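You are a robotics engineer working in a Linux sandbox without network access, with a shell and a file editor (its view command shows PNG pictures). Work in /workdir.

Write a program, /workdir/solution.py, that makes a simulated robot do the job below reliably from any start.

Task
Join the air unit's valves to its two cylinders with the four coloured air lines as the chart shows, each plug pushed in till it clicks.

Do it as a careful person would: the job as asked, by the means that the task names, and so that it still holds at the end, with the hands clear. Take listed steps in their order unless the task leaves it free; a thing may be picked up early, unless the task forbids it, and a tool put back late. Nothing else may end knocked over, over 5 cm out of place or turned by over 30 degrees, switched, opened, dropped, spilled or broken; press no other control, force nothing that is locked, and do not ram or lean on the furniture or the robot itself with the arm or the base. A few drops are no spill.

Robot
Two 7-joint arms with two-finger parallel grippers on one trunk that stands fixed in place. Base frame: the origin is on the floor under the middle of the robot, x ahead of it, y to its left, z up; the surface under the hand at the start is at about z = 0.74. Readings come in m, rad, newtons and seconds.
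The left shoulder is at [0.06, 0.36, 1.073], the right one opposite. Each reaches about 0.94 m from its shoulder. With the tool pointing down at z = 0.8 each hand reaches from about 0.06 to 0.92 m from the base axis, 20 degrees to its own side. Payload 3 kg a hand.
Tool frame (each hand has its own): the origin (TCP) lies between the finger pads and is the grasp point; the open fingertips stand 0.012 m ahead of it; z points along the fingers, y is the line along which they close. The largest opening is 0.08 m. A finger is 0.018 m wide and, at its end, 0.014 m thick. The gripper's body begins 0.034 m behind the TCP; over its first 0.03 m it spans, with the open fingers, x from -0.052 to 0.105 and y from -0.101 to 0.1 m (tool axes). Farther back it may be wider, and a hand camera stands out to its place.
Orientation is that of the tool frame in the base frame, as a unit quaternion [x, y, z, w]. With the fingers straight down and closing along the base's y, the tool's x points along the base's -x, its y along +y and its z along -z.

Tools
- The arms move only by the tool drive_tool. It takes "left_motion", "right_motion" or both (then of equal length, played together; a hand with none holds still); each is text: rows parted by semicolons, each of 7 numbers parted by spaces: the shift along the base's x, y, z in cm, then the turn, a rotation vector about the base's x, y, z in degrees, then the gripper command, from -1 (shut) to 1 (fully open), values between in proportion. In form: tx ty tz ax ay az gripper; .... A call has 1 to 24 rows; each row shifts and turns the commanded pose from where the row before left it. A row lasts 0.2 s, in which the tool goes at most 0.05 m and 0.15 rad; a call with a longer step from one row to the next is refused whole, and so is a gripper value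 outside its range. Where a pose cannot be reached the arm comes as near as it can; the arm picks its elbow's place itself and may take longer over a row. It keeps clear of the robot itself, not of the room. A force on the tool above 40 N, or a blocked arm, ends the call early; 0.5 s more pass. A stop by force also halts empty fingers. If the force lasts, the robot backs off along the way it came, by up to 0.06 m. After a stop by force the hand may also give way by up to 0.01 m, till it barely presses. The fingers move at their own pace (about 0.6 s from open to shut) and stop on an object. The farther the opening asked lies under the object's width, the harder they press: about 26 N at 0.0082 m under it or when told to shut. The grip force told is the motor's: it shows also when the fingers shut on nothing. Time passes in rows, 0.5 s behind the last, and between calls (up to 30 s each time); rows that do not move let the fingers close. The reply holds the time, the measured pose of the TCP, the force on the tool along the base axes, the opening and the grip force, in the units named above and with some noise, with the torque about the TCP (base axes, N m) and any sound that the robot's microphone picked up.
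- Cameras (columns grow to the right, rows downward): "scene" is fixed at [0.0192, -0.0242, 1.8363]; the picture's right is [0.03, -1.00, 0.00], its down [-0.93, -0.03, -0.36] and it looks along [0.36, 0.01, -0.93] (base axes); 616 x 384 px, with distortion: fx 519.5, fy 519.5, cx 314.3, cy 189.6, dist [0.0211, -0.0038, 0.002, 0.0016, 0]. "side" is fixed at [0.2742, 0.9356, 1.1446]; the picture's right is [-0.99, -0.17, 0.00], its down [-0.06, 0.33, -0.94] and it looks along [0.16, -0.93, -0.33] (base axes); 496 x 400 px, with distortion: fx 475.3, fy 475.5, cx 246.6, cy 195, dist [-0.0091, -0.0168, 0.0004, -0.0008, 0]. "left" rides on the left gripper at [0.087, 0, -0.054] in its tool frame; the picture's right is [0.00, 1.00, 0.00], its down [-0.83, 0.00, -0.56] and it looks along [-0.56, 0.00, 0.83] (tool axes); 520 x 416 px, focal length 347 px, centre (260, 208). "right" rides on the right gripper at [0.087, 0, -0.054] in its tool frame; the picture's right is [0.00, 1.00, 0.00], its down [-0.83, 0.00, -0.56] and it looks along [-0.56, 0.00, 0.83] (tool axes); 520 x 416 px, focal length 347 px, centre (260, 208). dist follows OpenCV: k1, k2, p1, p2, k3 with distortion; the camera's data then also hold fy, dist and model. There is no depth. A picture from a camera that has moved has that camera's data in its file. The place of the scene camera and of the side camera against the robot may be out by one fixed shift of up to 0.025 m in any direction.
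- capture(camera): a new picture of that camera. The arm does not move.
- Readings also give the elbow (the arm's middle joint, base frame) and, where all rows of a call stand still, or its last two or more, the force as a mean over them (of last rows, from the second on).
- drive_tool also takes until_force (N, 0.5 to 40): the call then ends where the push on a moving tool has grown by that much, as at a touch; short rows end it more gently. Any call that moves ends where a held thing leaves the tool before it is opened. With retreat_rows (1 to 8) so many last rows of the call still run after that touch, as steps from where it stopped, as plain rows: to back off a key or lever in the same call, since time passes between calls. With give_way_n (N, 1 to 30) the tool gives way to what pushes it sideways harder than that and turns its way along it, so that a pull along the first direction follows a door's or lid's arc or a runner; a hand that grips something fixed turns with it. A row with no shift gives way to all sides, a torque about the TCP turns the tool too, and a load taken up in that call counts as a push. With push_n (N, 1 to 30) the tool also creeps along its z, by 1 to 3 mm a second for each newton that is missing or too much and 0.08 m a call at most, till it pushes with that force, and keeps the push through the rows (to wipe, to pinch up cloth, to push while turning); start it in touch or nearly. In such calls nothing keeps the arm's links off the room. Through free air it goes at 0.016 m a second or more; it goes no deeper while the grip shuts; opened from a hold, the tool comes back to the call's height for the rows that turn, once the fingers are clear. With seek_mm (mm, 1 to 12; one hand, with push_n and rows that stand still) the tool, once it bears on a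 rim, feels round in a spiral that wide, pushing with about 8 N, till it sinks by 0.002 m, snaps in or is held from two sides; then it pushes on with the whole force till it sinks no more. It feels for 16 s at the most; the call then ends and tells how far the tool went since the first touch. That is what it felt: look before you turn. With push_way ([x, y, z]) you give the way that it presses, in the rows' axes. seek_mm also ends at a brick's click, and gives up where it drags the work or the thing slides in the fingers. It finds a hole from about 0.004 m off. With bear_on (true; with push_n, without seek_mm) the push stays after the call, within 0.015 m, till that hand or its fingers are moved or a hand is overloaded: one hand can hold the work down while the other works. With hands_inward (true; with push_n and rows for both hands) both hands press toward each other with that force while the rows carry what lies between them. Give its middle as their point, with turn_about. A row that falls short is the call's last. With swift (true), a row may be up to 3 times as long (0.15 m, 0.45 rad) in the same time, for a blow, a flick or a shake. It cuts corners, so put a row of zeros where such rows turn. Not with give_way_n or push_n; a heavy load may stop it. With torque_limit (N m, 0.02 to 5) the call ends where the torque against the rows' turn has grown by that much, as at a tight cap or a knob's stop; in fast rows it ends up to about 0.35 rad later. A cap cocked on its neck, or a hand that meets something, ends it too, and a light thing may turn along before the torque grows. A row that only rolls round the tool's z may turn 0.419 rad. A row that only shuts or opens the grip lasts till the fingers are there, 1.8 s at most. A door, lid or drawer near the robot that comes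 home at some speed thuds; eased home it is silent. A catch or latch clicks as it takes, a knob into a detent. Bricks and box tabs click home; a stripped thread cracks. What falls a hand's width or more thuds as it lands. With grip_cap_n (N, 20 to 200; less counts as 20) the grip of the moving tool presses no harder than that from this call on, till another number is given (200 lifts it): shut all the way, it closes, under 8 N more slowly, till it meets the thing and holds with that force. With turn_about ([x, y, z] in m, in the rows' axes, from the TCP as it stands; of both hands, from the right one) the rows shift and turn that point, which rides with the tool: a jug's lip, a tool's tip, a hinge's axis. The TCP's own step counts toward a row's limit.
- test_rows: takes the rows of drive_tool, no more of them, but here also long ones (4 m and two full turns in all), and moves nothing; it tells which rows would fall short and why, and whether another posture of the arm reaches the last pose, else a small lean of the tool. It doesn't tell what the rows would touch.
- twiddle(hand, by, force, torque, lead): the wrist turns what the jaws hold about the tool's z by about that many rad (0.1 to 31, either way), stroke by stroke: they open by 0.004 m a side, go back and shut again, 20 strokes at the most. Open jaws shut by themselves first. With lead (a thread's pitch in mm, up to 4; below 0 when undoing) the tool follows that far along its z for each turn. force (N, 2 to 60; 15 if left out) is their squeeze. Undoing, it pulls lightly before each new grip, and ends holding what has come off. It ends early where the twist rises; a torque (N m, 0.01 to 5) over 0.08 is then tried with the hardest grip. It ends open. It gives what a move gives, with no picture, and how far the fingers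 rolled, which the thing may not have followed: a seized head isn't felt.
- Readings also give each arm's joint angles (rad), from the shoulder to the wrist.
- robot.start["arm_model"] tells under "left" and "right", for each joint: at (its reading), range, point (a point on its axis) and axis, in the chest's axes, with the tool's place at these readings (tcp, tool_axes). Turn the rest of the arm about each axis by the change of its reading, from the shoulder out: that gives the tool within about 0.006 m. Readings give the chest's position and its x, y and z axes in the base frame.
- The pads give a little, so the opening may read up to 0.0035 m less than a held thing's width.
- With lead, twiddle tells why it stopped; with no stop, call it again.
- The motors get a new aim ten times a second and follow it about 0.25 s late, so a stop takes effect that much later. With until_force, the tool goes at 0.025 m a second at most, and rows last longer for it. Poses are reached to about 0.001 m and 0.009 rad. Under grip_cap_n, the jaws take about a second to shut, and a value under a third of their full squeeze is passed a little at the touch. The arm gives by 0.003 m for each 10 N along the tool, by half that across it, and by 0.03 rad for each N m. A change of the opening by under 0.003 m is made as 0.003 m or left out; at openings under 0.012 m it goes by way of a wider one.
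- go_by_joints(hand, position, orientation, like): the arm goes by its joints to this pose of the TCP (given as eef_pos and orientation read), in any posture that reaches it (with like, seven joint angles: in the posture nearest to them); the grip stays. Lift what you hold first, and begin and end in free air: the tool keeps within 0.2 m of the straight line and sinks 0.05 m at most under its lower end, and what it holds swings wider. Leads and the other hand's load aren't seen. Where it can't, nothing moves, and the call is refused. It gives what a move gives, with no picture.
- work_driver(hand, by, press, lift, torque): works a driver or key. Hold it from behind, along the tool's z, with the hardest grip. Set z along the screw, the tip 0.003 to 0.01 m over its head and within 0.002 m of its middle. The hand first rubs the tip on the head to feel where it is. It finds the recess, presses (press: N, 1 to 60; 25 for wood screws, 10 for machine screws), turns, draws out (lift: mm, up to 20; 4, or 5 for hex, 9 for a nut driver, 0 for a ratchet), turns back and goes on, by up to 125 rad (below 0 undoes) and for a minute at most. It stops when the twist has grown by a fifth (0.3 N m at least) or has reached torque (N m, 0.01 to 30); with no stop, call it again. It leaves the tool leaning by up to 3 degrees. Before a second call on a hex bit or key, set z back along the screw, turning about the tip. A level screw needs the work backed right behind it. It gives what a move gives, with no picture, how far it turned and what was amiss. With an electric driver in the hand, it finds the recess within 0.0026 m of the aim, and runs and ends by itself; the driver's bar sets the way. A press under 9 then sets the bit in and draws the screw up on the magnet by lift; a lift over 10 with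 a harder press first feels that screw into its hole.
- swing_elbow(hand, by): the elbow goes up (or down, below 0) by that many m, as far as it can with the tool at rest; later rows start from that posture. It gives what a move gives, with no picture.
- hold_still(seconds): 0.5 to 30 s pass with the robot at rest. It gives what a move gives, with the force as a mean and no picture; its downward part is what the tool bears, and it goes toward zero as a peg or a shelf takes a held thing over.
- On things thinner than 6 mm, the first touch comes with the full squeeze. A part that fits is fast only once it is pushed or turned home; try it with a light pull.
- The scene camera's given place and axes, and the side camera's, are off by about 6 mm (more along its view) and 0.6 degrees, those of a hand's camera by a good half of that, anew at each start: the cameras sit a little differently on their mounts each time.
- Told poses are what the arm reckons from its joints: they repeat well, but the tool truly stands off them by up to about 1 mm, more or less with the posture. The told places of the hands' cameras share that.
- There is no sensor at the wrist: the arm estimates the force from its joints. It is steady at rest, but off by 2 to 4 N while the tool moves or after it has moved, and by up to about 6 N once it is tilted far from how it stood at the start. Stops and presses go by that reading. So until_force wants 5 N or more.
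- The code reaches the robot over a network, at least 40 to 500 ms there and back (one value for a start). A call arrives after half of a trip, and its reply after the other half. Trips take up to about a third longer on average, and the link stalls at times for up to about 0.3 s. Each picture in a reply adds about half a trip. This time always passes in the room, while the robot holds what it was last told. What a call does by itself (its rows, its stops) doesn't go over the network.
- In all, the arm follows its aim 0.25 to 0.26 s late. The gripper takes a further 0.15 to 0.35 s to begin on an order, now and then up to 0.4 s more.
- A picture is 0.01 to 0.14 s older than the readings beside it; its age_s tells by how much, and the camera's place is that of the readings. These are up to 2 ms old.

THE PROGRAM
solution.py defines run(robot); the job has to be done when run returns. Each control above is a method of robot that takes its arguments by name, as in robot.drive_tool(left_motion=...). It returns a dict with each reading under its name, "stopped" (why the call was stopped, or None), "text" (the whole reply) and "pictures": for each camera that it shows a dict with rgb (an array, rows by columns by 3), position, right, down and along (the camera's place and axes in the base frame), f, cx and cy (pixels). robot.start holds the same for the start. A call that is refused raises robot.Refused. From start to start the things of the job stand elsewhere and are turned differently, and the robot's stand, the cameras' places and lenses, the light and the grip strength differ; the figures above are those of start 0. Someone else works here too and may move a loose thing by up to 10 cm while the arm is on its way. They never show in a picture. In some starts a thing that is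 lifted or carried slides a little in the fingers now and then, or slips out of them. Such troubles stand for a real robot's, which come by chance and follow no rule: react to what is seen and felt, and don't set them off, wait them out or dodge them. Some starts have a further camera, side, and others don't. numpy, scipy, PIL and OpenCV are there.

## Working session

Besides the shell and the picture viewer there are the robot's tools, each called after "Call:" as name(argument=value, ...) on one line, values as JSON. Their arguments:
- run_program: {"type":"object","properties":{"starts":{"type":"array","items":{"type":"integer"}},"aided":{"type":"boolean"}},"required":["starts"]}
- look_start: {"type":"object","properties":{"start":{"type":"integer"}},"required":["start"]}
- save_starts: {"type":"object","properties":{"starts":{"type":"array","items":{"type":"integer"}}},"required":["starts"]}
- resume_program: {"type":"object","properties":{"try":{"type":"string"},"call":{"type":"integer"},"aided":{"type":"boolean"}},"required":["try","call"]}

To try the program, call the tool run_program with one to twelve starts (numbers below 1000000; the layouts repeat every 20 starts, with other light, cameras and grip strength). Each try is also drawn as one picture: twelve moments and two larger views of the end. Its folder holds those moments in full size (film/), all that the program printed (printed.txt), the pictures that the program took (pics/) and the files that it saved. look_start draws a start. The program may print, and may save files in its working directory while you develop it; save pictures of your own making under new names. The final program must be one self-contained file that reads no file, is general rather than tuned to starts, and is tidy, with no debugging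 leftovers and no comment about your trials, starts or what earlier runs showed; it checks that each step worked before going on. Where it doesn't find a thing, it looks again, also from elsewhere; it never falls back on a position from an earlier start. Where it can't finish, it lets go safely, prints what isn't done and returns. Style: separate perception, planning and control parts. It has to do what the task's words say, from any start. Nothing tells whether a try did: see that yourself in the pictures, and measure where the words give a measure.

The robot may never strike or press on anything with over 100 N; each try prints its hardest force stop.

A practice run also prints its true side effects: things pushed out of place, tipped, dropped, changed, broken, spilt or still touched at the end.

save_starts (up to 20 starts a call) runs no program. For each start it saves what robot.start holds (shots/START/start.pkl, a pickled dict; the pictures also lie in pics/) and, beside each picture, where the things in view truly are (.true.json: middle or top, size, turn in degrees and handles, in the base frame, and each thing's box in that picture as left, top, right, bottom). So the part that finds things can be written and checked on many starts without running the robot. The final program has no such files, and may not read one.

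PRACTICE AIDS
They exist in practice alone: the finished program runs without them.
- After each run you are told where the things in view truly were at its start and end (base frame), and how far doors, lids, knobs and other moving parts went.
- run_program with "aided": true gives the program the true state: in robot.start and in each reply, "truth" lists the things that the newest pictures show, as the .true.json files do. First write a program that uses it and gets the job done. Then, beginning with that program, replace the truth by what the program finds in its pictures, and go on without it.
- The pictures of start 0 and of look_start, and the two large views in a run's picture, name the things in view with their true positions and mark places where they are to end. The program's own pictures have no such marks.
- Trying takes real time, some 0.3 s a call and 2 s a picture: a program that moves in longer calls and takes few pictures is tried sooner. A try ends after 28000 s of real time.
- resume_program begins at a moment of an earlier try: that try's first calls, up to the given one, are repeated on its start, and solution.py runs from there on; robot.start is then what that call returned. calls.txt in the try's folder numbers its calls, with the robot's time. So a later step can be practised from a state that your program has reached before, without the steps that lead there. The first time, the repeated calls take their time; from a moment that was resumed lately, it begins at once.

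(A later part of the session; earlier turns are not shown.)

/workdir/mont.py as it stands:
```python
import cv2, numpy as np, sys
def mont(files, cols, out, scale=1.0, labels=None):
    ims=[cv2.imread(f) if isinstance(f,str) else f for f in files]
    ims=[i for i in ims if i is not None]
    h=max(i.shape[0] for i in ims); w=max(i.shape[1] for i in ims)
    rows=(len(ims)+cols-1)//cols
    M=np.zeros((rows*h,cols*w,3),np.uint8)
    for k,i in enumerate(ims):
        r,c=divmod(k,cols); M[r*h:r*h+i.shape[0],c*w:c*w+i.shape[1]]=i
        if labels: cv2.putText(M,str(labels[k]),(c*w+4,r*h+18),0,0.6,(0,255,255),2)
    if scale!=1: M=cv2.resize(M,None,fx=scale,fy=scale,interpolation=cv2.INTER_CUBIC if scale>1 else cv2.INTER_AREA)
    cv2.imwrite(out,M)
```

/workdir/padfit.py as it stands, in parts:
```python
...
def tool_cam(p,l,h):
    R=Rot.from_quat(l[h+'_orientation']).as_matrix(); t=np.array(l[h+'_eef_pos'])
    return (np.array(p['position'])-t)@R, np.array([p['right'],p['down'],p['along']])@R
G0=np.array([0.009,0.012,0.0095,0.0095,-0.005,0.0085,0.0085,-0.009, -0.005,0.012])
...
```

View /workdir/v/a.png

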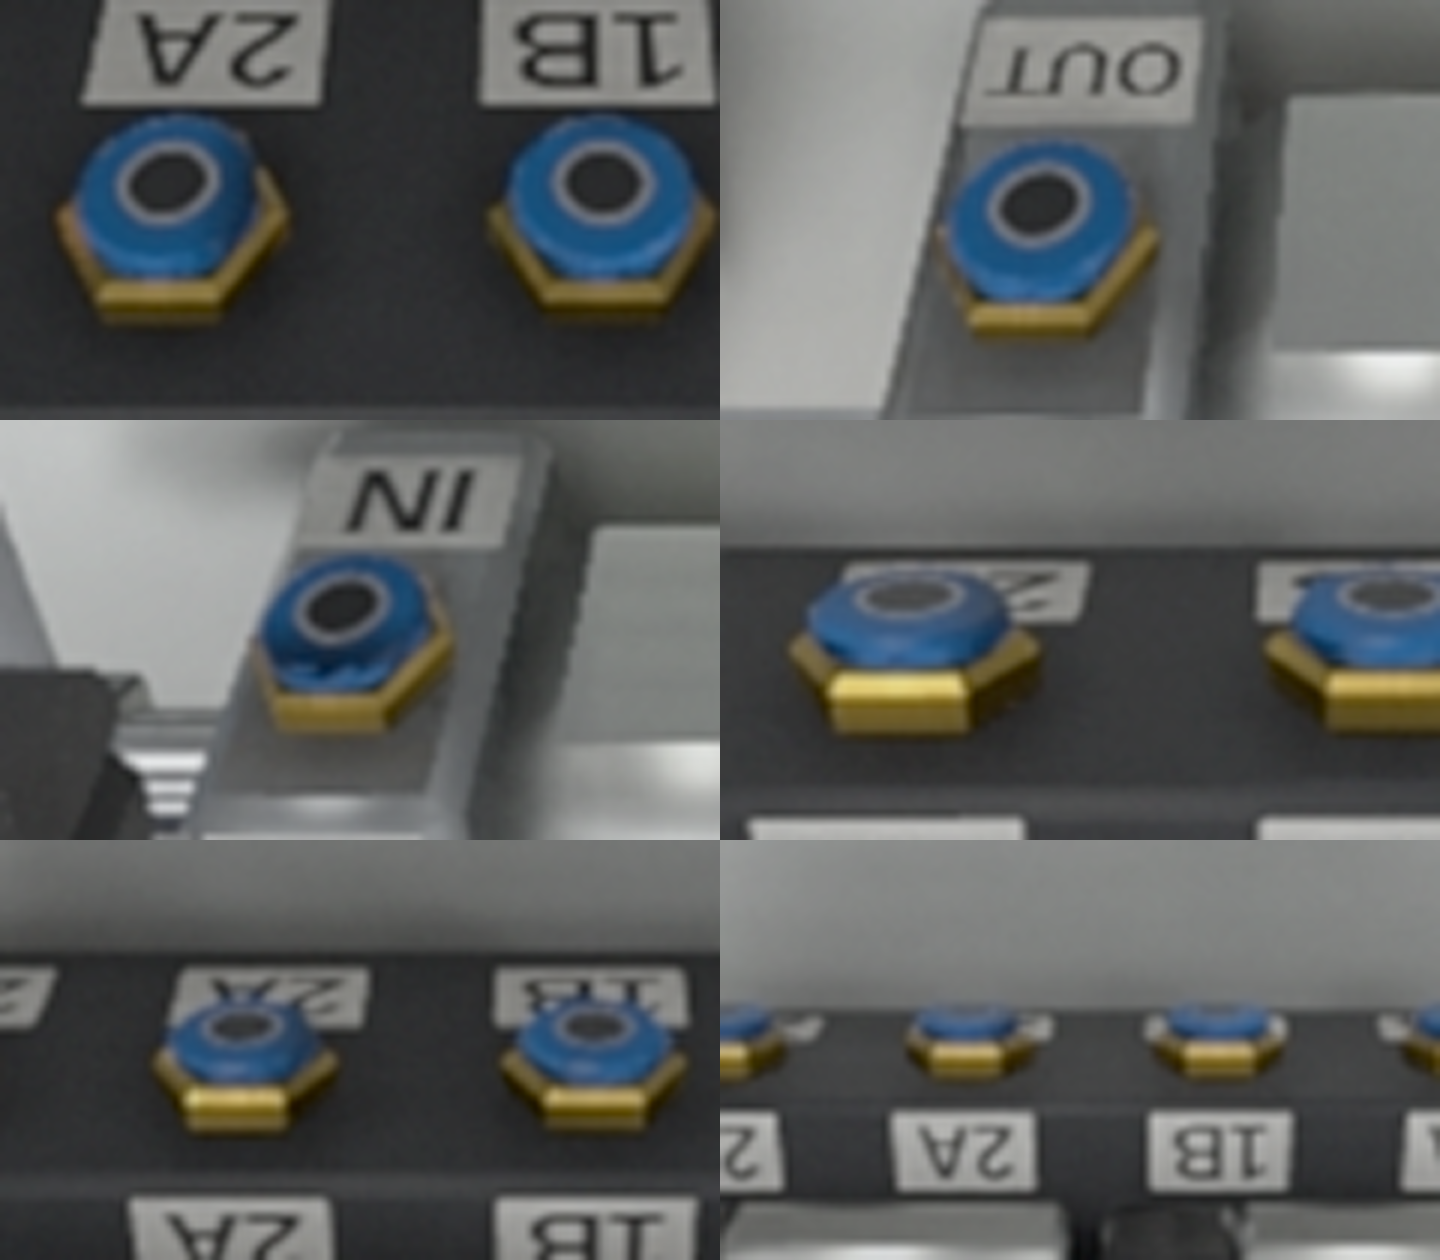

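```bash
mkdir -p /workdir/src; cd /workdir; cat > src/0_head.py <<'E'
"""Joins the air unit's valves to its cylinders with the four coloured air lines, as the chart shows.

Lengths are in metres and angles in radians, in the base frame unless a name says otherwise.
"""
from dataclasses import dataclass, replace
from itertools import combinations

import cv2
import numpy as np
from scipy.ndimage import map_coordinates, maximum_filter
from scipy.optimize import least_squares, minimize
from scipy.spatial.transform import Rotation

HANDS = ("left", "right")
UP = np.array([0.0, 0.0, 1.0])
NOMINAL_TABLE = 0.74
HUES = {"red": 2.0, "yellow": 46.0, "green": 138.0, "blue": 213.0}

# The unit's ports from left to right, and their places along its front.
PORT_NAMES = ("CLAMP IN", "CLAMP OUT", "1A", "1B", "2A", "2B", "LIFT OUT", "LIFT IN")
PORT_OFFSETS = np.array([0.195, 0.127, 0.056, 0.019, -0.019, -0.056, -0.127, -0.195])
PORT_HEIGHT = 0.042

# A plug along its axis, from the middle of its coloured body: (from, to, radius).
PLUG_SLEEVE = (-0.017, -0.011, 0.003)
PLUG_BODY = (-0.011, 0.011, 0.007)
PLUG_NUT = (0.011, 0.017, 0.0073)
PLUG_RADIUS = PLUG_BODY[2]
PLUG_TIP = 0.030


def direction(heading, pitch=0.0):
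    return np.array([np.cos(heading) * np.cos(pitch), np.sin(heading) * np.cos(pitch), np.sin(pitch)])


def wrapped(angle):
    return (angle + np.pi) % (2 * np.pi) - np.pi


def grid(*axes):
    return np.stack(np.meshgrid(*axes, indexing="ij"), axis=-1).reshape(-1, len(axes))


@dataclass(frozen=True)
class Pose:
    """A frame: its origin, and its axes as the columns of a matrix."""
    position: np.ndarray
    axes: np.ndarray

    def to_base(self, points):
        return self.position + np.asarray(points) @ self.axes.T

    def to_local(self, points):
        return (np.asarray(points) - self.position) @ self.axes

    @property
    def heading(self):
        """The way the frame faces, taken from its y axis, which points to its left."""
        return np.arctan2(-self.axes[0, 1], self.axes[1, 1])


def upright_pose(position, heading):
    return Pose(np.asarray(position, float), Rotation.from_euler("z", heading).as_matrix())


def tool_pose(position, heading, lean=0.0):
    """Fingers down with the camera behind them; lean tips the fingers forward."""
    turn = Rotation.from_euler("ZY", [heading, -lean]).as_matrix()
    return Pose(np.asarray(position, float), turn @ np.diag([-1.0, 1.0, -1.0]))


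@dataclass(frozen=True)
class Unit:
    """The air unit. Its frame lies on the table under the middle of the port faces, x into the ports."""
    frame: Pose

    @property
    def table(self):
        return self.frame.position[2]

    @property
    def heading(self):
        return self.frame.heading

    def port(self, index):
        return self.frame.to_base([0.0, PORT_OFFSETS[index], PORT_HEIGHT])


@dataclass(frozen=True)
class Plug:
    """A plug: the middle of its coloured body, and the way its stem points."""
    colour: str
    centre: np.ndarray
    heading: float
    pitch: float = 0.0

    @property
    def axis(self):
        return direction(self.heading, self.pitch)


E
cat > src/1_see.py <<'E'
# ======================================================================================
# Perception
# ======================================================================================

def white_balanced(rgb):
    """The picture scaled so that its prevailing colour, that of the grey table, is neutral."""
    image = rgb.astype(np.float32) + 4
    pixels = image[::4, ::4].reshape(-1, 3)
    pixels = pixels[(pixels.max(1) < 245) & (pixels.min(1) > 45)]
    if len(pixels) < 200:
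        return image / 255
    shares = pixels / pixels.mean(1, keepdims=True)
    off = np.abs(shares - np.median(shares, axis=0)).max(1)
    cast = np.median(shares[off <= max(0.08, np.median(off))], axis=0)
    return image / cast / 255


def sample(image, pixels):
    return map_coordinates(image, [pixels[..., 1], pixels[..., 0]], order=1, mode="constant")


def ramp(value, low, high):
    return np.clip((value - low) / (high - low), 0, 1)


class View:
    """A picture of a hand's camera; mount_error is that camera's true shift in tool axes."""

    def __init__(self, picture, tool, opening, mount_error):
        self.tool, self.opening = tool, opening
        self.position = np.array(picture["position"]) + tool.axes @ mount_error
        self.axes = np.array([picture["right"], picture["down"], picture["along"]], float)
        self.focal, self.middle = picture["f"], np.array([picture["cx"], picture["cy"]], float)
        self.rgb = white_balanced(picture["rgb"])
        self.grey = self.rgb.mean(2)
        self.hsv = cv2.cvtColor(self.rgb, cv2.COLOR_RGB2HSV)
        self.clear = self._not_fingers()
        self._tints = {}

    def project(self, points):
        seen = (np.asarray(points) - self.position) @ self.axes.T
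        return self.middle + self.focal * seen[..., :2] / np.maximum(seen[..., 2:], 1e-3)

    def rays(self, pixels):
        flat = (np.asarray(pixels, float) - self.middle) / self.focal
        return flat @ self.axes[:2] + self.axes[2]

    def at_height(self, pixels, height):
        rays = self.rays(pixels)
        return self.position + rays * (height - self.position[2]) / np.minimum(rays[..., 2:], -1e-3)

    def shows(self, points):
        return sample(self.clear, self.project(points)) > 0.99

    def pixels_per_metre(self, point):
        return self.focal / max((point - self.position) @ self.axes[2], 1e-3)

    def tint(self, colour):
        """How surely each pixel has that colour, from 0 to 1."""
        if colour not in self._tints:
            hue, saturation, value = cv2.split(self.hsv)
            off = np.abs((hue - HUES[colour] + 180) % 360 - 180)
            width = {"red": 18, "yellow": 13, "green": 35, "blue": 22}[colour]
            tint = ramp(off, width + 4, width - 4) * ramp(saturation, 0.25, 0.55) * ramp(value, 0.07, 0.13)
            self._tints[colour] = tint.astype(np.float32)
        return self._tints[colour]

    def _not_fingers(self):
        clear = np.ones(self.grey.shape, np.float32)
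        tip = grid([-0.0095, 0.0095], [0.0, 0.016], [-0.006, 0.0125])
        link = np.vstack([grid([-0.0105, 0.0105], [0.007, 0.018], [-0.005]),
                          grid([-0.012, 0.012], [0.016, 0.032], [-0.034])])
        for side in (-1, 1):
            for part in (tip, link):
                corners = self.tool.to_base((part + [0, self.opening / 2, 0]) * [1, side, 1])
                cv2.fillConvexPoly(clear, cv2.convexHull(np.rint(self.project(corners)).astype(np.int32)), 0)
        return clear


def blobs(mask):
    """Middles and areas of the patches of a mask."""
    _, _, stats, middles = cv2.connectedComponentsWithStats(mask.astype(np.uint8))
    return middles[1:], stats[1:, cv2.CC_STAT_AREA]


# ---- The hand camera's own place ------------------------------------------------------

def pad_outline(opening):
    """Points on the edges of both dark finger pads in tool axes, each with a point just outside."""
    edges = (((9.0, 2.0, 12.0), (9.0, 8.0, 12.0), (0, 0, 1), 6),
             ((9.0, 9.4, 10.0), (9.0, 9.6, -3.0), (0, 1, 0), 12),
             ((7.0, 7.9, -5.7), (-7.0, 7.9, -5.7), (0, 1, 0), 10),
             ((-8.7, 1.5, -4.9), (-8.7, 7.0, -4.9), (-1, 0, 0), 6))
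    rows = [(point, np.subtract(end, start), outward)
            for start, end, outward, count in edges for point in np.linspace(start, end, count)]
    points, along, outward = (np.array(column) / 1000 for column in zip(*rows))
    points += [0, opening / 2, 0]
    return tuple(np.vstack([part, part * [1, -1, 1]]) for part in (points, along, outward))


def find_mount_error(view):
    """How far the camera truly sits from its told place, in tool axes; None if the pads are unclear."""
    local, along, outward = pad_outline(view.opening)
    points = view.tool.to_base(local)
    told = view.project(points)
    normals = (view.project(view.tool.to_base(local + 0.01 * along)) - told)[:, ::-1] * [1, -1]
    normals /= np.linalg.norm(normals, axis=1, keepdims=True)
    normals *= np.sign(((view.project(view.tool.to_base(local + outward)) - told) * normals).sum(1))[:, None]

    def contrast(image, pixels, reach):
        return sample(image, pixels + reach * normals) - sample(image, pixels - reach * normals)

    soft = cv2.GaussianBlur(np.sqrt(view.grey), (0, 0), 1.5)
    across = np.arange(-0.012, 0.0121, 0.0006)
    shifts = grid(across, across, np.arange(-0.018, 0.0181, 0.0015)) @ view.axes
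    scores = np.clip(contrast(soft, view.project(points - shifts[:, None]), 1.0), -0.07, 0.07).mean(1)
    shift = shifts[np.argmax(scores)]
    sharp = cv2.GaussianBlur(view.grey, (0, 0), 0.7)
    for reach in (4.0, 2.0):
        trials = view.project(points - shift) + np.linspace(-reach, reach, 33)[:, None, None] * normals
        steps = contrast(sharp, trials, 0.6)
        edges, found = trials[steps.argmax(0), np.arange(len(points))], steps.max(0) > 0.016
        fit = least_squares(lambda s: ((view.project(points - s) - edges) * normals).sum(1) * found,
                            shift, loss="soft_l1", f_scale=0.5, x_scale=1e-3)
        shift = fit.x
    agreeing = found & (np.abs(fit.fun) < 1.0)
    return shift @ view.tool.axes if agreeing.mean() > 0.55 else None


# ---- The air unit ---------------------------------------------------------------------

def match_row(points, offsets, tolerance):
    """Lays a row of marks with these leftward offsets on points in a plane.

    Returns (score, middle, heading, index of the nearest point per mark) of the best fit, or None.
    """
    best = None
    gaps = offsets[:, None] - offsets[None, :]
    for left, right in grid(np.arange(len(points)), np.arange(len(points))):
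        step = points[left] - points[right]
        length = np.linalg.norm(step)
        if step[1] <= 0.7 * length:
            continue
        for a, b in np.argwhere((np.abs(gaps - length) < tolerance) & (gaps > 0.04)):
            middle = (points[left] + points[right] - (offsets[a] + offsets[b]) * step / length) / 2
            misses = np.linalg.norm((middle + np.outer(offsets, step / length))[:, None] - points, axis=2)
            score = np.clip(1 - (misses.min(1) / tolerance) ** 2, 0, 1).sum()
            if best is None or score > best[0]:
                best = (score, middle, np.arctan2(-step[0], step[1]), misses.argmin(1))
    return best


def port_rings(view):
    """Pixels of the blue patches that have a port ring's size and lie beside brass."""
    middles, areas = blobs(view.tint("blue") * view.clear > 0.4)
    brass = maximum_filter(view.tint("yellow"), 13)
    scales = np.array([view.pixels_per_metre(p) for p in view.at_height(middles, NOMINAL_TABLE + PORT_HEIGHT)])
    areas = areas / np.maximum(scales, 1) ** 2
    return middles[(areas > 15e-6) & (areas < 300e-6) & (sample(brass, middles) > 0.3)]


def find_unit(views):
    """The unit's rough place from its row of blue port rings, or None."""
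    rings = [port_rings(view) for view in views]
    best = None
    for table in NOMINAL_TABLE + np.arange(-0.08, 0.081, 0.004):
        points = np.vstack([view.at_height(pixels, table + PORT_HEIGHT + 0.002) for view, pixels in zip(views, rings)])
        match = match_row(points[:, :2], PORT_OFFSETS, 0.006)
        if match and (best is None or match[0] > best[0]):
            best = (*match[:3], table)
    if best is None or best[0] < 5.2:
        return None
    _, middle, heading, table = best
    return Unit(upright_pose([*middle, table], heading))


def find_port_hole(view, unit, index, reach):
    """The pixel of an empty port's hole, sought within reach of where the unit has it, or None."""
    step, half = 0.00025, 26
    port = unit.port(index)
    span = np.arange(-half - round(reach / step), half + round(reach / step) + 1) * step
    face = port + span[None, :, None] * unit.frame.axes[:, 1] + span[:, None, None] * UP
    pixels = view.project(face)
    patch = np.dstack([sample(np.ascontiguousarray(view.rgb[..., c]), pixels) for c in range(3)])
    radius = np.hypot(*np.meshgrid(*[np.arange(-half, half + 1) * step] * 2))
    shades = np.array([[0.16, 0.16, 0.17], [0.45, 0.46, 0.5], [0.1, 0.3, 0.55]], np.float32)
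    model = shades[np.digitize(radius, [0.0031, 0.0039])]
    sight = (port - view.position) / np.linalg.norm(port - view.position)
    blur = 0.9 / view.pixels_per_metre(port) / step
    model = cv2.GaussianBlur(model, (0, 0), blur, sigmaY=blur / max(np.hypot(*sight[:2]), 0.3))
    scores = cv2.matchTemplate(patch, model, cv2.TM_CCOEFF_NORMED, mask=(radius <= 0.0062).astype(np.float32))
    scores = np.where(np.abs(scores) <= 1, scores, 0)
    row, column = np.unravel_index(scores.argmax(), scores.shape)
    ring = pixels[row:row + 2 * half + 1, column:column + 2 * half + 1][(radius > 0.0048) & (radius < 0.006)]
    if scores.max() < 0.6 or sample(view.clear, ring).min() < 0.99 or sample(view.tint("blue"), ring).mean() < 0.5:
        return None
    return pixels[row + half, column + half]


def refine_unit(unit, views, reach):
    """Fits the unit to the port holes in close views. Returns it with the ports that agree."""
    holes = [(view, index, find_port_hole(view, unit, index, reach))
             for view in views for index in range(len(PORT_OFFSETS)) if view.shows([unit.port(index)])[0]]
    holes = [hole for hole in holes if hole[2] is not None]

    def moved(change):
        return Unit(upright_pose(unit.frame.position + change[:3], unit.heading + change[3]))

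    def misses(change):
        placed = moved(change)
        return np.ravel([view.project(placed.port(index)) - pixel for view, index, pixel in holes])

    if not holes:
        return unit, []
    spread = np.array([1, 1, 1, 5]) * reach / 2
    fit = least_squares(lambda change: np.r_[misses(change), 0.5 * change / spread], np.zeros(4),
                        loss="soft_l1", x_scale=spread)
    errors = np.linalg.norm(misses(fit.x).reshape(-1, 2), axis=1)
    return moved(fit.x), [index for (_, index, _), error in zip(holes, errors) if error < 2.5]


E
cat > dev.py <<'E'
import glob,pickle,numpy as np
src=''.join(open(f).read() for f in sorted(glob.glob('/workdir/src/[0-3]_*.py')))
exec(compile(src,'src','exec'))
def tool_of(l,h): return Pose(np.array(l[h+'_eef_pos']),Rotation.from_quat(l[h+'_orientation']).as_matrix())
def mkview(p,l,h,e=np.zeros(3)): return View(p,tool_of(l,h),l[h+'_opening'],e)
def survey(s):
    L=pickle.load(open(f'/workdir/runs/007_start{s}/log.pkl','rb'))
    E={}
    for n,h,r,l in L:
        if n=='B': E[h]=find_mount_error(mkview(r['pictures'][h],l,h))
    return E,{(n,h):(mkview(r['pictures'][h],l,h,E[h]),r['truth']) for n,h,r,l in L[1:]}
E
cat > t1.py <<'E'
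from dev import *
import time
G,X,K=pickle.load(open('v/pad.pkl','rb')); X=dict(zip(K,X))
for s in range(20,32):
    t=time.time(); E,V=survey(s); t1=time.time()
    u=find_unit([V['B',h][0] for h in HANDS]); t2=time.time()
    print(s,[np.round((E[h]-X[s,h][:3])*1000,1) for h in HANDS],[len(port_rings(V['B',h][0])) for h in HANDS],None if u is None else (u.frame.position.round(4),round(np.degrees(u.heading),1)),round(t1-t,1),round(t2-t1,1))
    for h in HANDS:
        u2,ok=refine_unit(u,[V['D',h][0]],0.008); print('    ',h,u2.frame.position.round(4),round(np.degrees(u2.heading),1),ok)
E
python3 t1.py
```

```text
20 [array([ 0.3, -0.3, -0.2]), array([ 1. ,  0. , -0.2])] [5, 6] (array([ 0.446 , -0.0119,  0.736 ]), np.float64(-0.4)) 1.0 0.1
     left [ 0.4434 -0.0099  0.74  ] 0.2 [0, 1, 2]
     right [ 0.442  -0.0116  0.7392] -0.2 [5, 6, 7]
21 [array([-0.2, -1. , -0.3]), array([ 0.1, -0.5,  0.1])] [6, 5] (array([ 0.4948, -0.0105,  0.736 ]), np.float64(0.2)) 0.7 0.1
     left [ 0.4916 -0.0094  0.7391] -0.4 [0, 1, 2]
     right [ 0.4927 -0.0113  0.7399] -0.4 [5, 6, 7]
22 [array([-0.2,  0.6,  0.9]), array([-0.4,  1.6, -0.2])] [2, 8] (array([ 0.4438, -0.1092,  0.736 ]), np.float64(-0.4)) 0.8 0.1
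     left [ 0.4432 -0.1112  0.7369] -0.2 [0]
     right [ 0.4412 -0.111   0.7418] -0.1 [2, 3, 4, 5, 6]
23 [array([-0.1, -0.1,  0.4]), array([-0.2,  0.2,  0.2])] [6, 5] (array([0.5453, 0.0389, 0.736 ]), np.float64(-0.8)) 0.7 0.1
     left [0.5417 0.0414 0.7411] -0.0 [0, 1, 2, 3, 4]
     right [0.5419 0.0384 0.7378] 0.2 [5, 6, 7]
24 [array([ 0.5, -0.2,  0.3]), array([ 0.2, -0.4,  0.1])] [6, 6] (array([0.5444, 0.0391, 0.74  ]), np.float64(0.3)) 0.8 0.1
     left [0.5422 0.0409 0.7407] 0.2 [0, 1, 2, 3, 4]
     right [0.5439 0.0381 0.7398] -0.2 [5, 6, 7]
25 [array([-0.1, -0.6,  0.9]), array([-0.2,  0.1,  0.2])] [6, 3] (array([0.4442, 0.0904, 0.736 ]), np.float64(0.4)) 0.7 0.1
     left [0.4417 0.0905 0.7398] 0.3 [0, 1, 2, 3, 4]
     right [0.4442 0.0904 0.736 ] 0.4 []
26 [array([0.1, 0.3, 0.4]), array([ 0.1, -0. ,  0.2])] [7, 5] (array([0.5944, 0.0398, 0.736 ]), np.float64(0.2)) 0.7 0.1
     left [0.5899 0.0407 0.7393] -0.5 [0, 1, 3, 4]
     right [0.5922 0.0391 0.7392] 0.1 [5, 7]Traceback (most recent call last):
  File "/workdir/t1.py", line 5, in <module>
    t=time.time(); E,V=survey(s); t1=time.time()
                       ~~~~~~^^^
  File "/workdir/dev.py", line 11, in survey
    return E,{(n,h):(mkview(r['pictures'][h],l,h,E[h]),r['truth']) for n,h,r,l in L[1:]}
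                     ~~~~~~^^^^^^^^^^^^^^^^^^^^^^^^^^^
  File "/workdir/dev.py", line 5, in mkview
    def mkview(p,l,h,e=np.zeros(3)): return View(p,tool_of(l,h),l[h+'_opening'],e)
                                            ~~~~^^^^^^^^^^^^^^^^^^^^^^^^^^^^^^^^^^
  File "src", line 132, in __init__
ValueError: matmul: Input operand 1 does not have enough dimensions (has 0, gufunc core with signature (n?,k),(k,m?)->(n?,m?) requires 1)
```

```bash
cd /workdir; cat > t2.py <<'E'
from dev import *
from mont import mont
G,X,K=pickle.load(open('v/pad.pkl','rb')); X=dict(zip(K,X))
bad=[];lab=[]
for s in range(20,32):
    L=pickle.load(open(f'/workdir/runs/007_start{s}/log.pkl','rb'))
    for h in HANDS:
        out=[]
        for n,hh,r,l in L:
            if hh in (h,None):
                e=find_mount_error(mkview(r['pictures'][h],l,h)); out.append(None if e is None else np.round((e-X[s,h][:3])*1000,1).tolist())
                if e is None or np.abs(e-X[s,h][:3]).max()>0.0015: bad.append(r['pictures'][h]['rgb'][260:,:,::-1]); lab.append((s,h,n))
        print(s,h,out)
mont(bad,3,'v/a.png',1,lab)
E
python3 t2.py
```

```text
20 left [[0.2, -0.1, 0.3], [0.3, -0.3, -0.2], [-0.1, -0.5, -0.0], [0.1, -0.4, 0.1]]
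20 right [[0.1, 0.1, -0.0], [1.0, 0.0, -0.2], [0.1, 0.0, 0.0], [0.1, 0.0, 0.0]]
21 left [[-0.0, -1.4, -0.4], [-0.2, -1.0, -0.3], [-0.0, -1.1, 0.1], [0.3, -0.8, -0.1]]
21 right [[0.1, -0.7, -0.1], [0.1, -0.5, 0.1], [0.1, -0.7, 0.0], [0.0, -0.4, -0.1]]
22 left [[0.4, 1.3, 0.3], [-0.2, 0.6, 0.9], [-0.1, 0.8, -0.1], [0.3, 0.5, -0.0]]
22 right [[-0.4, 2.2, -0.4], [-0.4, 1.6, -0.2], [-0.3, 2.6, -0.1], [0.5, 2.0, -0.2]]
23 left [[-0.3, 0.1, 0.6], [-0.1, -0.1, 0.4], [0.2, 0.2, -0.2], [-0.4, 0.1, 0.6]]
23 right [[-0.1, 0.2, 0.3], [-0.2, 0.2, 0.2], [0.3, 0.5, -0.1], [-0.4, 0.3, 0.1]]
24 left [[0.1, -0.1, -0.1], [0.5, -0.2, 0.3], [-0.1, -0.2, 0.1], [0.4, -0.2, -0.2]]
24 right [[0.2, -0.1, 0.2], [0.2, -0.4, 0.1], [0.0, -0.3, 0.1], [0.4, -0.2, -0.1]]
25 left [[0.3, -0.7, 0.3], [-0.1, -0.6, 0.9], [0.0, -1.1, 0.0], [0.3, -0.8, 0.0]]
25 right [[-0.0, 0.1, -0.1], [-0.2, 0.1, 0.2], [-0.0, 0.3, -0.2], [0.1, 0.2, 0.2]]
26 left [[0.1, -0.0, 0.1], [0.1, 0.3, 0.4], [0.0, -0.2, -0.1], [0.1, -0.2, 0.1]]
26 right [[-0.2, -0.3, 0.1], [0.1, -0.0, 0.2], [-0.0, -0.1, -0.0], [0.1, -0.1, -0.1]]
27 left [None, [0.0, 1.1, 0.6], [-0.0, 1.0, -0.1], [0.0, 0.7, -0.0]]
27 right [[-1.3, 1.4, -0.2], None, [-1.0, 1.5, -0.7], None]
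28 left [[0.2, -0.7, -0.4], [0.0, -0.6, -0.6], [0.0, -0.7, -0.5], [0.5, -0.4, -0.2]]
28 right [[0.0, 0.5, 0.1], [-0.1, 0.3, 0.1], [0.3, 0.3, 0.1], [-0.1, 0.2, -0.1]]
29 left [[0.0, 3.0, -0.0], [-0.2, 3.0, 0.1], [-0.1, 3.7, -0.0], [0.4, 2.8, -0.2]]
29 right [[0.3, 0.8, 0.3], [0.2, 0.5, 0.0], [-0.1, 0.3, 0.1], [0.5, 0.2, -0.3]]
30 left [[0.0, 0.0, 0.3], [0.3, -0.2, 0.2], [-0.0, 0.2, -0.0], [0.2, 0.1, 0.0]]
30 right [None, None, None, None]
31 left [[0.2, -1.3, -0.1], [0.4, -1.1, -0.1], [-0.0, -1.3, -0.2], [0.1, -0.9, 0.2]]
31 right [[8.5, -4.9, -4.7], [-0.1, 0.0, -0.4], [0.2, -0.1, 0.1], [0.1, -0.0, -0.2]]
```

View /workdir/v/a.png

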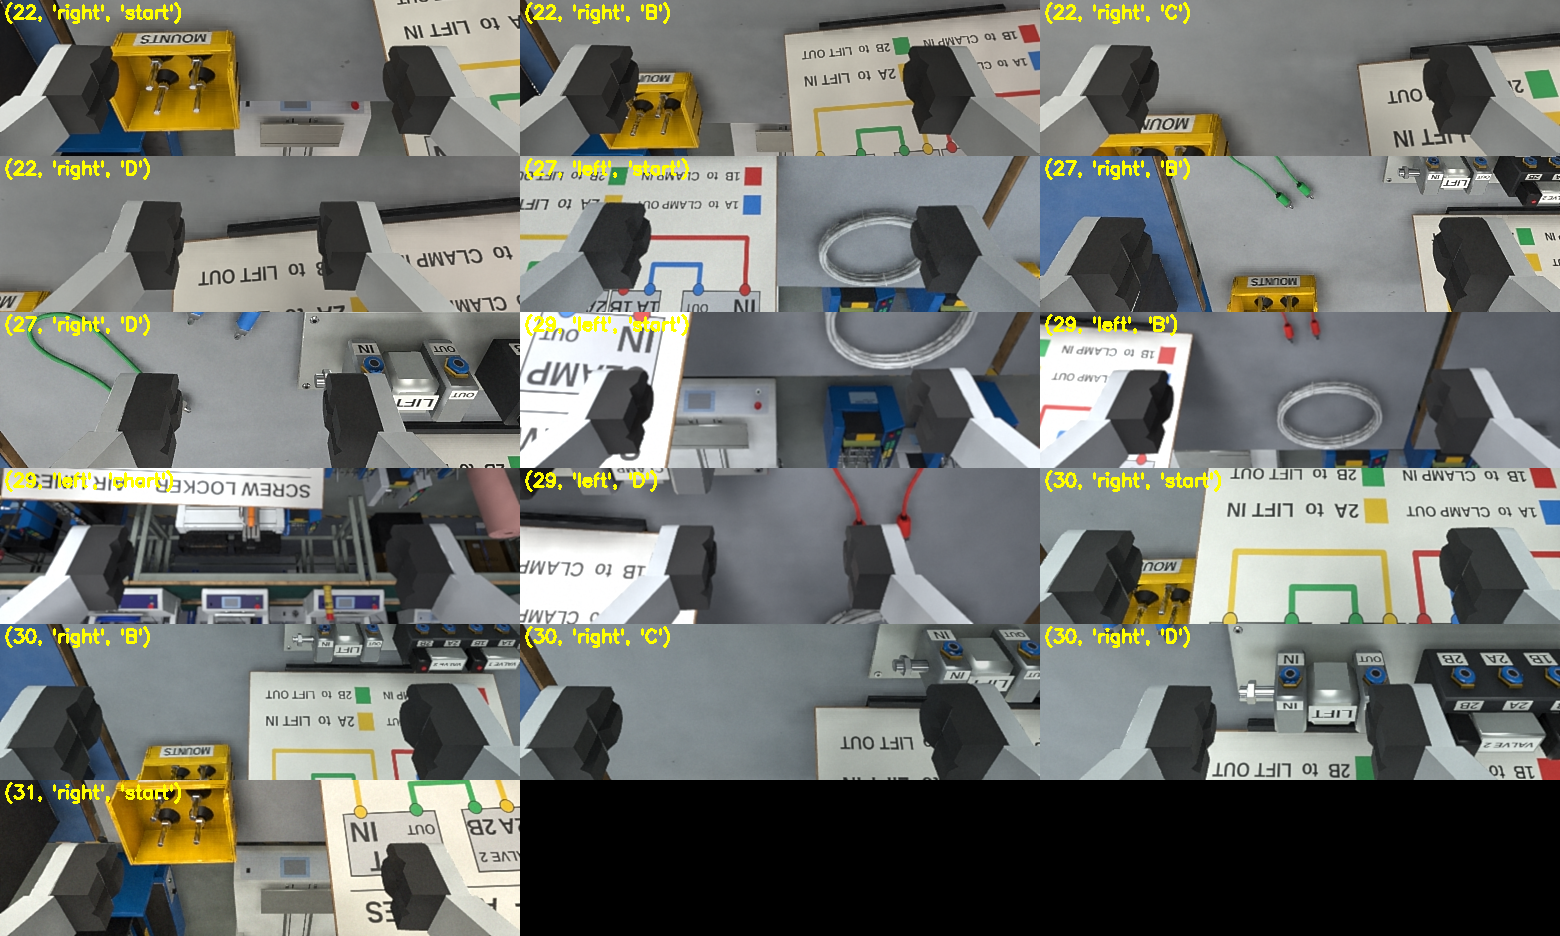

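```bash
cd /workdir; python3 - <<'E'
s=open('src/1_see.py').read()
a=s.index('def find_mount_error'); b=s.index('# ---- The air unit')
s=s[:a]+'''def pad_edges(view):
    """The pads' outline in the base frame, and its outward normals in the picture."""
    local, along, outward = pad_outline(view.opening)
    points = view.tool.to_base(local)
    told = view.project(points)
    normals = (view.project(view.tool.to_base(local + 0.01 * along)) - told)[:, ::-1] * [1, -1]
    normals /= np.linalg.norm(normals, axis=1, keepdims=True)
    sides = np.sign(((view.project(view.tool.to_base(local + outward)) - told) * normals).sum(1))
    return points, normals * sides[:, None]


def find_mount_error(views):
    """How far a hand's camera truly sits from its told place, in tool axes; None if the pads are unclear."""
    outlines = [(view, *pad_edges(view)) for view in views]

    def seen(view, points, shift):
        return view.project(points - (shift @ view.tool.axes.T)[..., None, :])

    def contrast(image, pixels, across):
        return sample(image, pixels + across) - sample(image, pixels - across)

    sideways = np.arange(-0.012, 0.0121, 0.0006)
    shifts = grid(sideways, sideways, np.arange(-0.021, 0.0211, 0.0015)) @ views[0].axes @ views[0].tool.axes
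    scores = sum(np.clip(contrast(cv2.GaussianBlur(np.sqrt(view.grey), (0, 0), 1.5), seen(view, points, shifts), normals),
                         -0.07, 0.07).mean(1) for view, points, normals in outlines)
    shift = shifts[np.argmax(scores)]
    for reach in (4.0, 2.0):
        edges = []
        for view, points, normals in outlines:
            trials = seen(view, points, shift) + np.linspace(-reach, reach, 33)[:, None, None] * normals
            steps = contrast(cv2.GaussianBlur(view.grey, (0, 0), 0.7), trials, 0.6 * normals)
            pixels = trials[steps.argmax(0), np.arange(len(points))]
            found = (steps.max(0) > 0.016) & (pixels[:, 1] < len(view.grey) - 3)
            edges.append((view, points[found], normals[found], pixels[found]))
        if sum(len(edge[1]) for edge in edges) < 20 * len(views):
            return None
        fit = least_squares(lambda s: np.concatenate([((seen(view, points, s) - pixels) * normals).sum(1)
                                                      for view, points, normals, pixels in edges]),
                            shift, loss="soft_l1", f_scale=0.5, x_scale=1e-3)
        shift = fit.x
    return shift if np.median(np.abs(fit.fun)) < 1.0 else None


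'''+s[b:]
s=s.replace('order=1, mode="constant")','order=1, mode="nearest")')
s=s.replace('''        clear = np.ones(self.grey.shape, np.float32)
''','''        clear = np.zeros(self.grey.shape, np.float32)
        clear[1:-1, 1:-1] = 1
''')
open('src/1_see.py','w').write(s)
s=open('dev.py').read()
s=s.replace("""    for n,h,r,l in L:
        if n=='B': E[h]=find_mount_error(mkview(r['pictures'][h],l,h))
""","""    for h in HANDS: E[h]=find_mount_error([mkview(r['pictures'][h],l,h) for n,hh,r,l in L if n in('start','B') and hh in (h,None)])
""")
open('dev.py','w').write(s)
E
python3 t1.py
cat > t3.py <<'E'
from dev import *
L=pickle.load(open('runs/003_start0/log.pkl','rb'))
e=find_mount_error([mkview(r['pictures'][h],l,h) for n,h,r,l in L[4:6]+L[13:]]); print(e)
V=[mkview(r['pictures'][h],l,h,e) for n,h,r,l in L]
u=Unit(upright_pose([0.442,-0.01,0.74],0))
obs=[(k,i,find_port_hole(v,u,i,0.005)) for k,v in enumerate(V) for i in range(8) if v.shows([u.port(i)])[0]]
print([(k,i) for k,i,p in obs if p is None]); obs=[o for o in obs if o[2] is not None and o[0]!=0]
def f(x): return np.ravel([V[k].project(x[3*i:3*i+3])-p for k,i,p in obs])
r=least_squares(f,np.ravel([u.port(i) for i in range(8)]),loss='soft_l1',x_scale=1e-3)
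print(r.x.reshape(-1,3).round(4)); print([(k,i,*np.round(z,1).tolist()) for (k,i,p),z in zip(obs,r.fun.reshape(-1,2))])
for k in range(13):
    u2,ok=refine_unit(u,[V[k]],0.008); print(k,u2.frame.position.round(4),round(np.degrees(u2.heading),1),ok)
E
python3 t3.py
```

```text
20 [array([ 0.3, -0.2,  0. ]), array([ 0.6,  0.1, -0.1])] [5, 5] (array([ 0.4461, -0.0118,  0.736 ]), np.float64(-0.3)) 2.1 0.1
     left [ 0.4435 -0.0098  0.7398] 0.2 [0, 1, 2]
     right [ 0.4422 -0.0115  0.7391] -0.2 [5, 6, 7]
21 [array([-0.1, -1.2, -0.3]), array([ 0.1, -0.6,  0. ])] [5, 5] (array([ 0.4921, -0.0104,  0.74  ]), np.float64(0.2)) 1.7 0.1
     left [ 0.4914 -0.0096  0.7391] -0.4 [0, 1, 2]
     right [ 0.4928 -0.0114  0.7399] -0.4 [5, 6, 7]
[ 0.00164346  0.0026731  -0.00492913]
[(0, 0), (0, 1), (0, 2), (0, 3), (0, 4), (0, 5), (0, 6), (0, 7), (2, 5), (9, 5), (10, 4), (10, 7)]
[[ 0.443   0.1858  0.7817]
 [ 0.4427  0.1178  0.7818]
 [ 0.4431  0.0467  0.7814]
 [ 0.443   0.0084  0.7815]
 [ 0.4425 -0.0294  0.7822]
 [ 0.4428 -0.0673  0.7823]
 [ 0.443  -0.1382  0.7821]
 [ 0.4213 -0.1975  0.8012]]
[(1, 1, 0.0, 0.4), (1, 2, 0.0, 0.2), (1, 3, 0.2, -0.1), (1, 4, 0.5, -0.5), (1, 5, 0.0, -0.2), (1, 6, 0.4, -0.7), (2, 1, -0.2, 0.5), (2, 2, -0.3, 0.1), (2, 3, -0.3, 0.0), (2, 4, -0.2, 0.5), (3, 0, 0.1, 0.0), (3, 1, 0.0, -0.7), (9, 4, -0.7, 0.5), (9, 6, -0.0, 0.7), (9, 7, 0.0, -0.0), (10, 5, 0.0, 0.4), (10, 6, -0.2, -0.1), (11, 1, 0.2, 0.9), (11, 2, 0.1, 0.7), (11, 3, 0.1, 0.1), (11, 4, 0.4, -0.6), (11, 5, -0.0, -0.2), (12, 0, -0.1, -0.0), (12, 1, -0.0, -1.4), (12, 2, 0.1, -1.4)]
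0 [ 0.442 -0.01   0.74 ] -0.0 []
1 [ 0.4418 -0.0105  0.7419] 0.3 [1, 2, 3, 4, 5, 6]
2 [ 0.4413 -0.0102  0.7408] 0.1 [1, 2, 3, 4]
3 [ 0.4435 -0.0093  0.7398] 0.2 [0, 1]
4 [ 0.442 -0.01   0.74 ] -0.0 []
5 [ 0.442 -0.01   0.74 ] -0.0 []
6 [ 0.442 -0.01   0.74 ] -0.0 []
7 [ 0.442 -0.01   0.74 ] -0.0 []
8 [ 0.442 -0.01   0.74 ] -0.0 []
9 [ 0.4413 -0.0109  0.7408] 0.1 [4, 6, 7]
10 [ 0.4427 -0.0111  0.7397] 0.2 [5, 6]
11 [ 0.4422 -0.0106  0.7416] 0.2 [1, 2, 3, 4, 5]
12 [ 0.4439 -0.0093  0.74  ] 0.3 [0, 1, 2]Traceback (most recent call last):
  File "/workdir/t1.py", line 5, in <module>
    t=time.time(); E,V=survey(s); t1=time.time()
                       ~~~~~~^^^
  File "/workdir/dev.py", line 10, in survey
    return E,{(n,h):(mkview(r['pictures'][h],l,h,E[h]),r['truth']) for n,h,r,l in L[1:]}
                     ~~~~~~^^^^^^^^^^^^^^^^^^^^^^^^^^^
  File "/workdir/dev.py", line 5, in mkview
    def mkview(p,l,h,e=np.zeros(3)): return View(p,tool_of(l,h),l[h+'_opening'],e)
                                            ~~~~^^^^^^^^^^^^^^^^^^^^^^^^^^^^^^^^^^
  File "src", line 132, in __init__
ValueError: matmul: Input operand 1 does not have enough dimensions (has 0, gufunc core with signature (n?,k),(k,m?)->(n?,m?) requires 1)
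```

```bash
cd /workdir; python3 - <<'E'
s=open('src/0_head.py').read()
s=s.replace("[0.195, 0.127, 0.056, 0.019, -0.019, -0.056, -0.127, -0.195]","[0.196, 0.128, 0.057, 0.019, -0.019, -0.057, -0.128, -0.196]")
open('src/0_head.py','w').write(s)
s=open('src/1_see.py').read()
s=s.replace('''    """A picture of a hand's camera; mount_error is that camera's true shift in tool axes."""

    def __init__(self, picture, tool, opening, mount_error):
        self.tool, self.opening = tool, opening
        self.position = np.array(picture["position"]) + tool.axes @ mount_error
        self.axes = np.array([picture["right"], picture["down"], picture["along"]], float)
''','''    """A picture of a hand's camera. mount_error: that camera's true shift in tool axes, and its roll."""

    def __init__(self, picture, tool, opening, mount_error):
        self.tool, self.opening = tool, opening
        self.position = np.array(picture["position"]) + tool.axes @ mount_error[:3]
        roll = Rotation.from_euler("z", mount_error[3]).as_matrix()
        self.axes = roll @ np.array([picture["right"], picture["down"], picture["along"]])
''')
s=s.replace('''"""How far a hand's camera truly sits from its told place, in tool axes; None if the pads are unclear."""''','''"""A hand camera's shift and roll off its told place, from the pads in uncorrected views, or None."""''')
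s=s.replace('''    def seen(view, points, shift):
        return view.project(points - (shift @ view.tool.axes.T)[..., None, :])
''','''    def seen(view, points, error):
        pixels = view.project(points - (error[..., :3] @ view.tool.axes.T)[..., None, :])
        return pixels + error[..., None, 3:] * (pixels - view.middle)[..., ::-1] * [-1, 1]
''')
a=s.index("    sideways = np.arange(-0.012"); b=s.index('# ---- The air unit')
s=s[:a]+'''    sideways = np.arange(-0.012, 0.0121, 0.0007)
    shifts = grid(sideways, sideways, np.arange(-0.02, 0.0201, 0.002)) @ views[0].axes @ views[0].tool.axes
    errors = np.pad(shifts, ((0, 0), (0, 1)))
    scores = 0
    for view, points, normals in outlines:
        soft = cv2.GaussianBlur(np.sqrt(view.grey), (0, 0), 1.8)
        scores = scores + np.clip(contrast(soft, seen(view, points, errors), normals), -0.06, 0.06).mean(1)
    error = errors[np.argmax(scores)]
    for reach in (5.0, 2.0):
        edges = []
        for view, points, normals in outlines:
            trials = seen(view, points, error) + np.linspace(-reach, reach, 41)[:, None, None] * normals
            steps = contrast(cv2.GaussianBlur(view.grey, (0, 0), 0.7), trials, 0.6 * normals)
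            pixels = trials[steps.argmax(0), np.arange(len(points))]
            found = (steps.max(0) > 0.016) & (pixels[:, 1] < len(view.grey) - 3)
            edges.append((view, points[found], normals[found], pixels[found]))
        if sum(len(edge[1]) for edge in edges) < 20 * len(views):
            return None
        fit = least_squares(lambda e: np.concatenate([((seen(view, points, e) - pixels) * normals).sum(1)
                                                      for view, points, normals, pixels in edges]),
                            error, loss="soft_l1", f_scale=0.5, x_scale=1e-3)
        error = fit.x
    return error if np.median(np.abs(fit.fun)) < 0.8 else None


'''+s[b:]
open('src/1_see.py','w').write(s)
s=open('dev.py').read().replace("e=np.zeros(3)","e=np.zeros(4)")
open('dev.py','w').write(s)
s=open('t1.py').read().replace("np.round((E[h]-X[s,h][:3])*1000,1)","np.round(E[h]*1000,1).tolist()")
open('t1.py','w').write(s)
E
python3 t1.py
```

```text
20 [[2.9, -4.4, -6.4, -0.9], [0.1, 1.6, 3.3, -0.2]] [5, 5] (array([ 0.4461, -0.0117,  0.736 ]), np.float64(-0.3)) 1.3 0.1
     left [ 0.4434 -0.0108  0.7395] 0.1 [0, 1, 2]
     right [ 0.4424 -0.0105  0.739 ] -0.2 [5, 6, 7]
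21 [[-3.9, -0.9, 3.6, 8.2], [-0.9, 1.3, -0.3, 4.3]] [5, 5] (array([ 0.4922, -0.0111,  0.74  ]), np.float64(-0.2)) 1.2 0.1
     left [ 0.4929 -0.0108  0.7397] 0.1 [0, 1, 2]
     right [ 0.4922 -0.0104  0.7395] -0.1 [5, 6, 7]Traceback (most recent call last):
  File "/workdir/t1.py", line 5, in <module>
    t=time.time(); E,V=survey(s); t1=time.time()
                       ~~~~~~^^^
  File "/workdir/dev.py", line 10, in survey
    return E,{(n,h):(mkview(r['pictures'][h],l,h,E[h]),r['truth']) for n,h,r,l in L[1:]}
                     ~~~~~~^^^^^^^^^^^^^^^^^^^^^^^^^^^
  File "/workdir/dev.py", line 5, in mkview
    def mkview(p,l,h,e=np.zeros(4)): return View(p,tool_of(l,h),l[h+'_opening'],e)
                                            ~~~~^^^^^^^^^^^^^^^^^^^^^^^^^^^^^^^^^^
  File "src", line 132, in __init__
TypeError: 'NoneType' object is not subscriptable
```

```bash
cd /workdir; cat > t2.py <<'E'
import glob
src=''.join(open(f).read() for f in sorted(glob.glob('/workdir/src/[0-3]_*.py')))
src=src.replace("    return error if np.median","    global DBG; DBG=(edges,error,fit,seen)\n    return error if np.median")
exec(src)
import pickle
from mont import mont
def tool_of(l,h): return Pose(np.array(l[h+'_eef_pos']),Rotation.from_quat(l[h+'_orientation']).as_matrix())
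def mkview(p,l,h,e=np.zeros(4)): return View(p,tool_of(l,h),l[h+'_opening'],e)
ims=[]
for s in range(20,32):
    L=pickle.load(open(f'/workdir/runs/007_start{s}/log.pkl','rb'))
    for h in HANDS:
        e=find_mount_error([mkview(r['pictures'][h],l,h) for n,hh,r,l in L if n in('start','B') and hh in (h,None)])
        edges,error,fit,seen=DBG
        print(s,h,(error*1000).round(1),np.median(np.abs(fit.fun)).round(2),len(fit.fun))
        if e is None:
            for v,P,N,px in edges:
                im=cv2.resize((np.clip(v.rgb,0,1)**0.6*255).astype(np.uint8)[270:,:,::-1],None,fx=3,fy=3)
                for p,q in zip(px,seen(v,P,error)):
                    cv2.circle(im,(int(p[0]*3+1),int((p[1]-270)*3+1)),2,(0,0,255),-1); cv2.circle(im,(int(q[0]*3+1),int((q[1]-270)*3+1)),1,(0,255,0),-1)
                ims.append(im)
mont(ims[:4],1,'v/a.png')
E
python3 t2.py
```

```text
20 left [ 2.9 -4.4 -6.4 -0.9] 0.56 116
20 right [ 0.1  1.6  3.3 -0.2] 0.66 96
21 left [-3.9 -0.9  3.6  8.2] 0.73 122
21 right [-0.9  1.3 -0.3  4.3] 0.38 108
22 left [ 6.5 -2.4 -1.2 10.1] 0.7 115
22 right [-1.4  2.8 -1.   3.4] 0.86 111
23 left [ 2.2 -0.6 -1.5 -0.1] 0.24 113
23 right [-1.1 -0.5 -0.  -6.4] 0.29 118
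24 left [ 0.2 -1.  -0.  -2.8] 0.68 118
24 right [-2.1  2.4  4.3  2.5] 0.5 103
25 left [ 1.  -1.4 -5.8 -1.9] 0.63 118
25 right [ 3.4 -4.9 -1.7 -6.5] 0.32 105
26 left [-3.9 -1.7  7.3  0.1] 0.53 84
26 right [ 1.2 -1.3 -1.3 -2.9] 0.46 101
27 left [ 0.2 -0.7 -1.3 12.7] 0.36 122
27 right [ -4.    4.    6.3 -17.4] 0.42 76
28 left [-0.9  1.  -0.7  2.9] 0.33 114
28 right [ 3.1 -5.5  1.6  2.9] 0.29 113
29 left [ 5.6  0.1 -2.  -0.4] 0.43 126
29 right [-4.2  1.5  3.5  4.2] 0.7 119
30 left [ 2.3 -0.9  0.6 -2.6] 0.4 115
30 right [ -7.3   2.5   9.3 -15.1] 0.9 73
31 left [-0.9  1.5  1.5  5.2] 0.44 113
31 right [ 5.2  2.3 -0.1  4.1] 0.52 108
```

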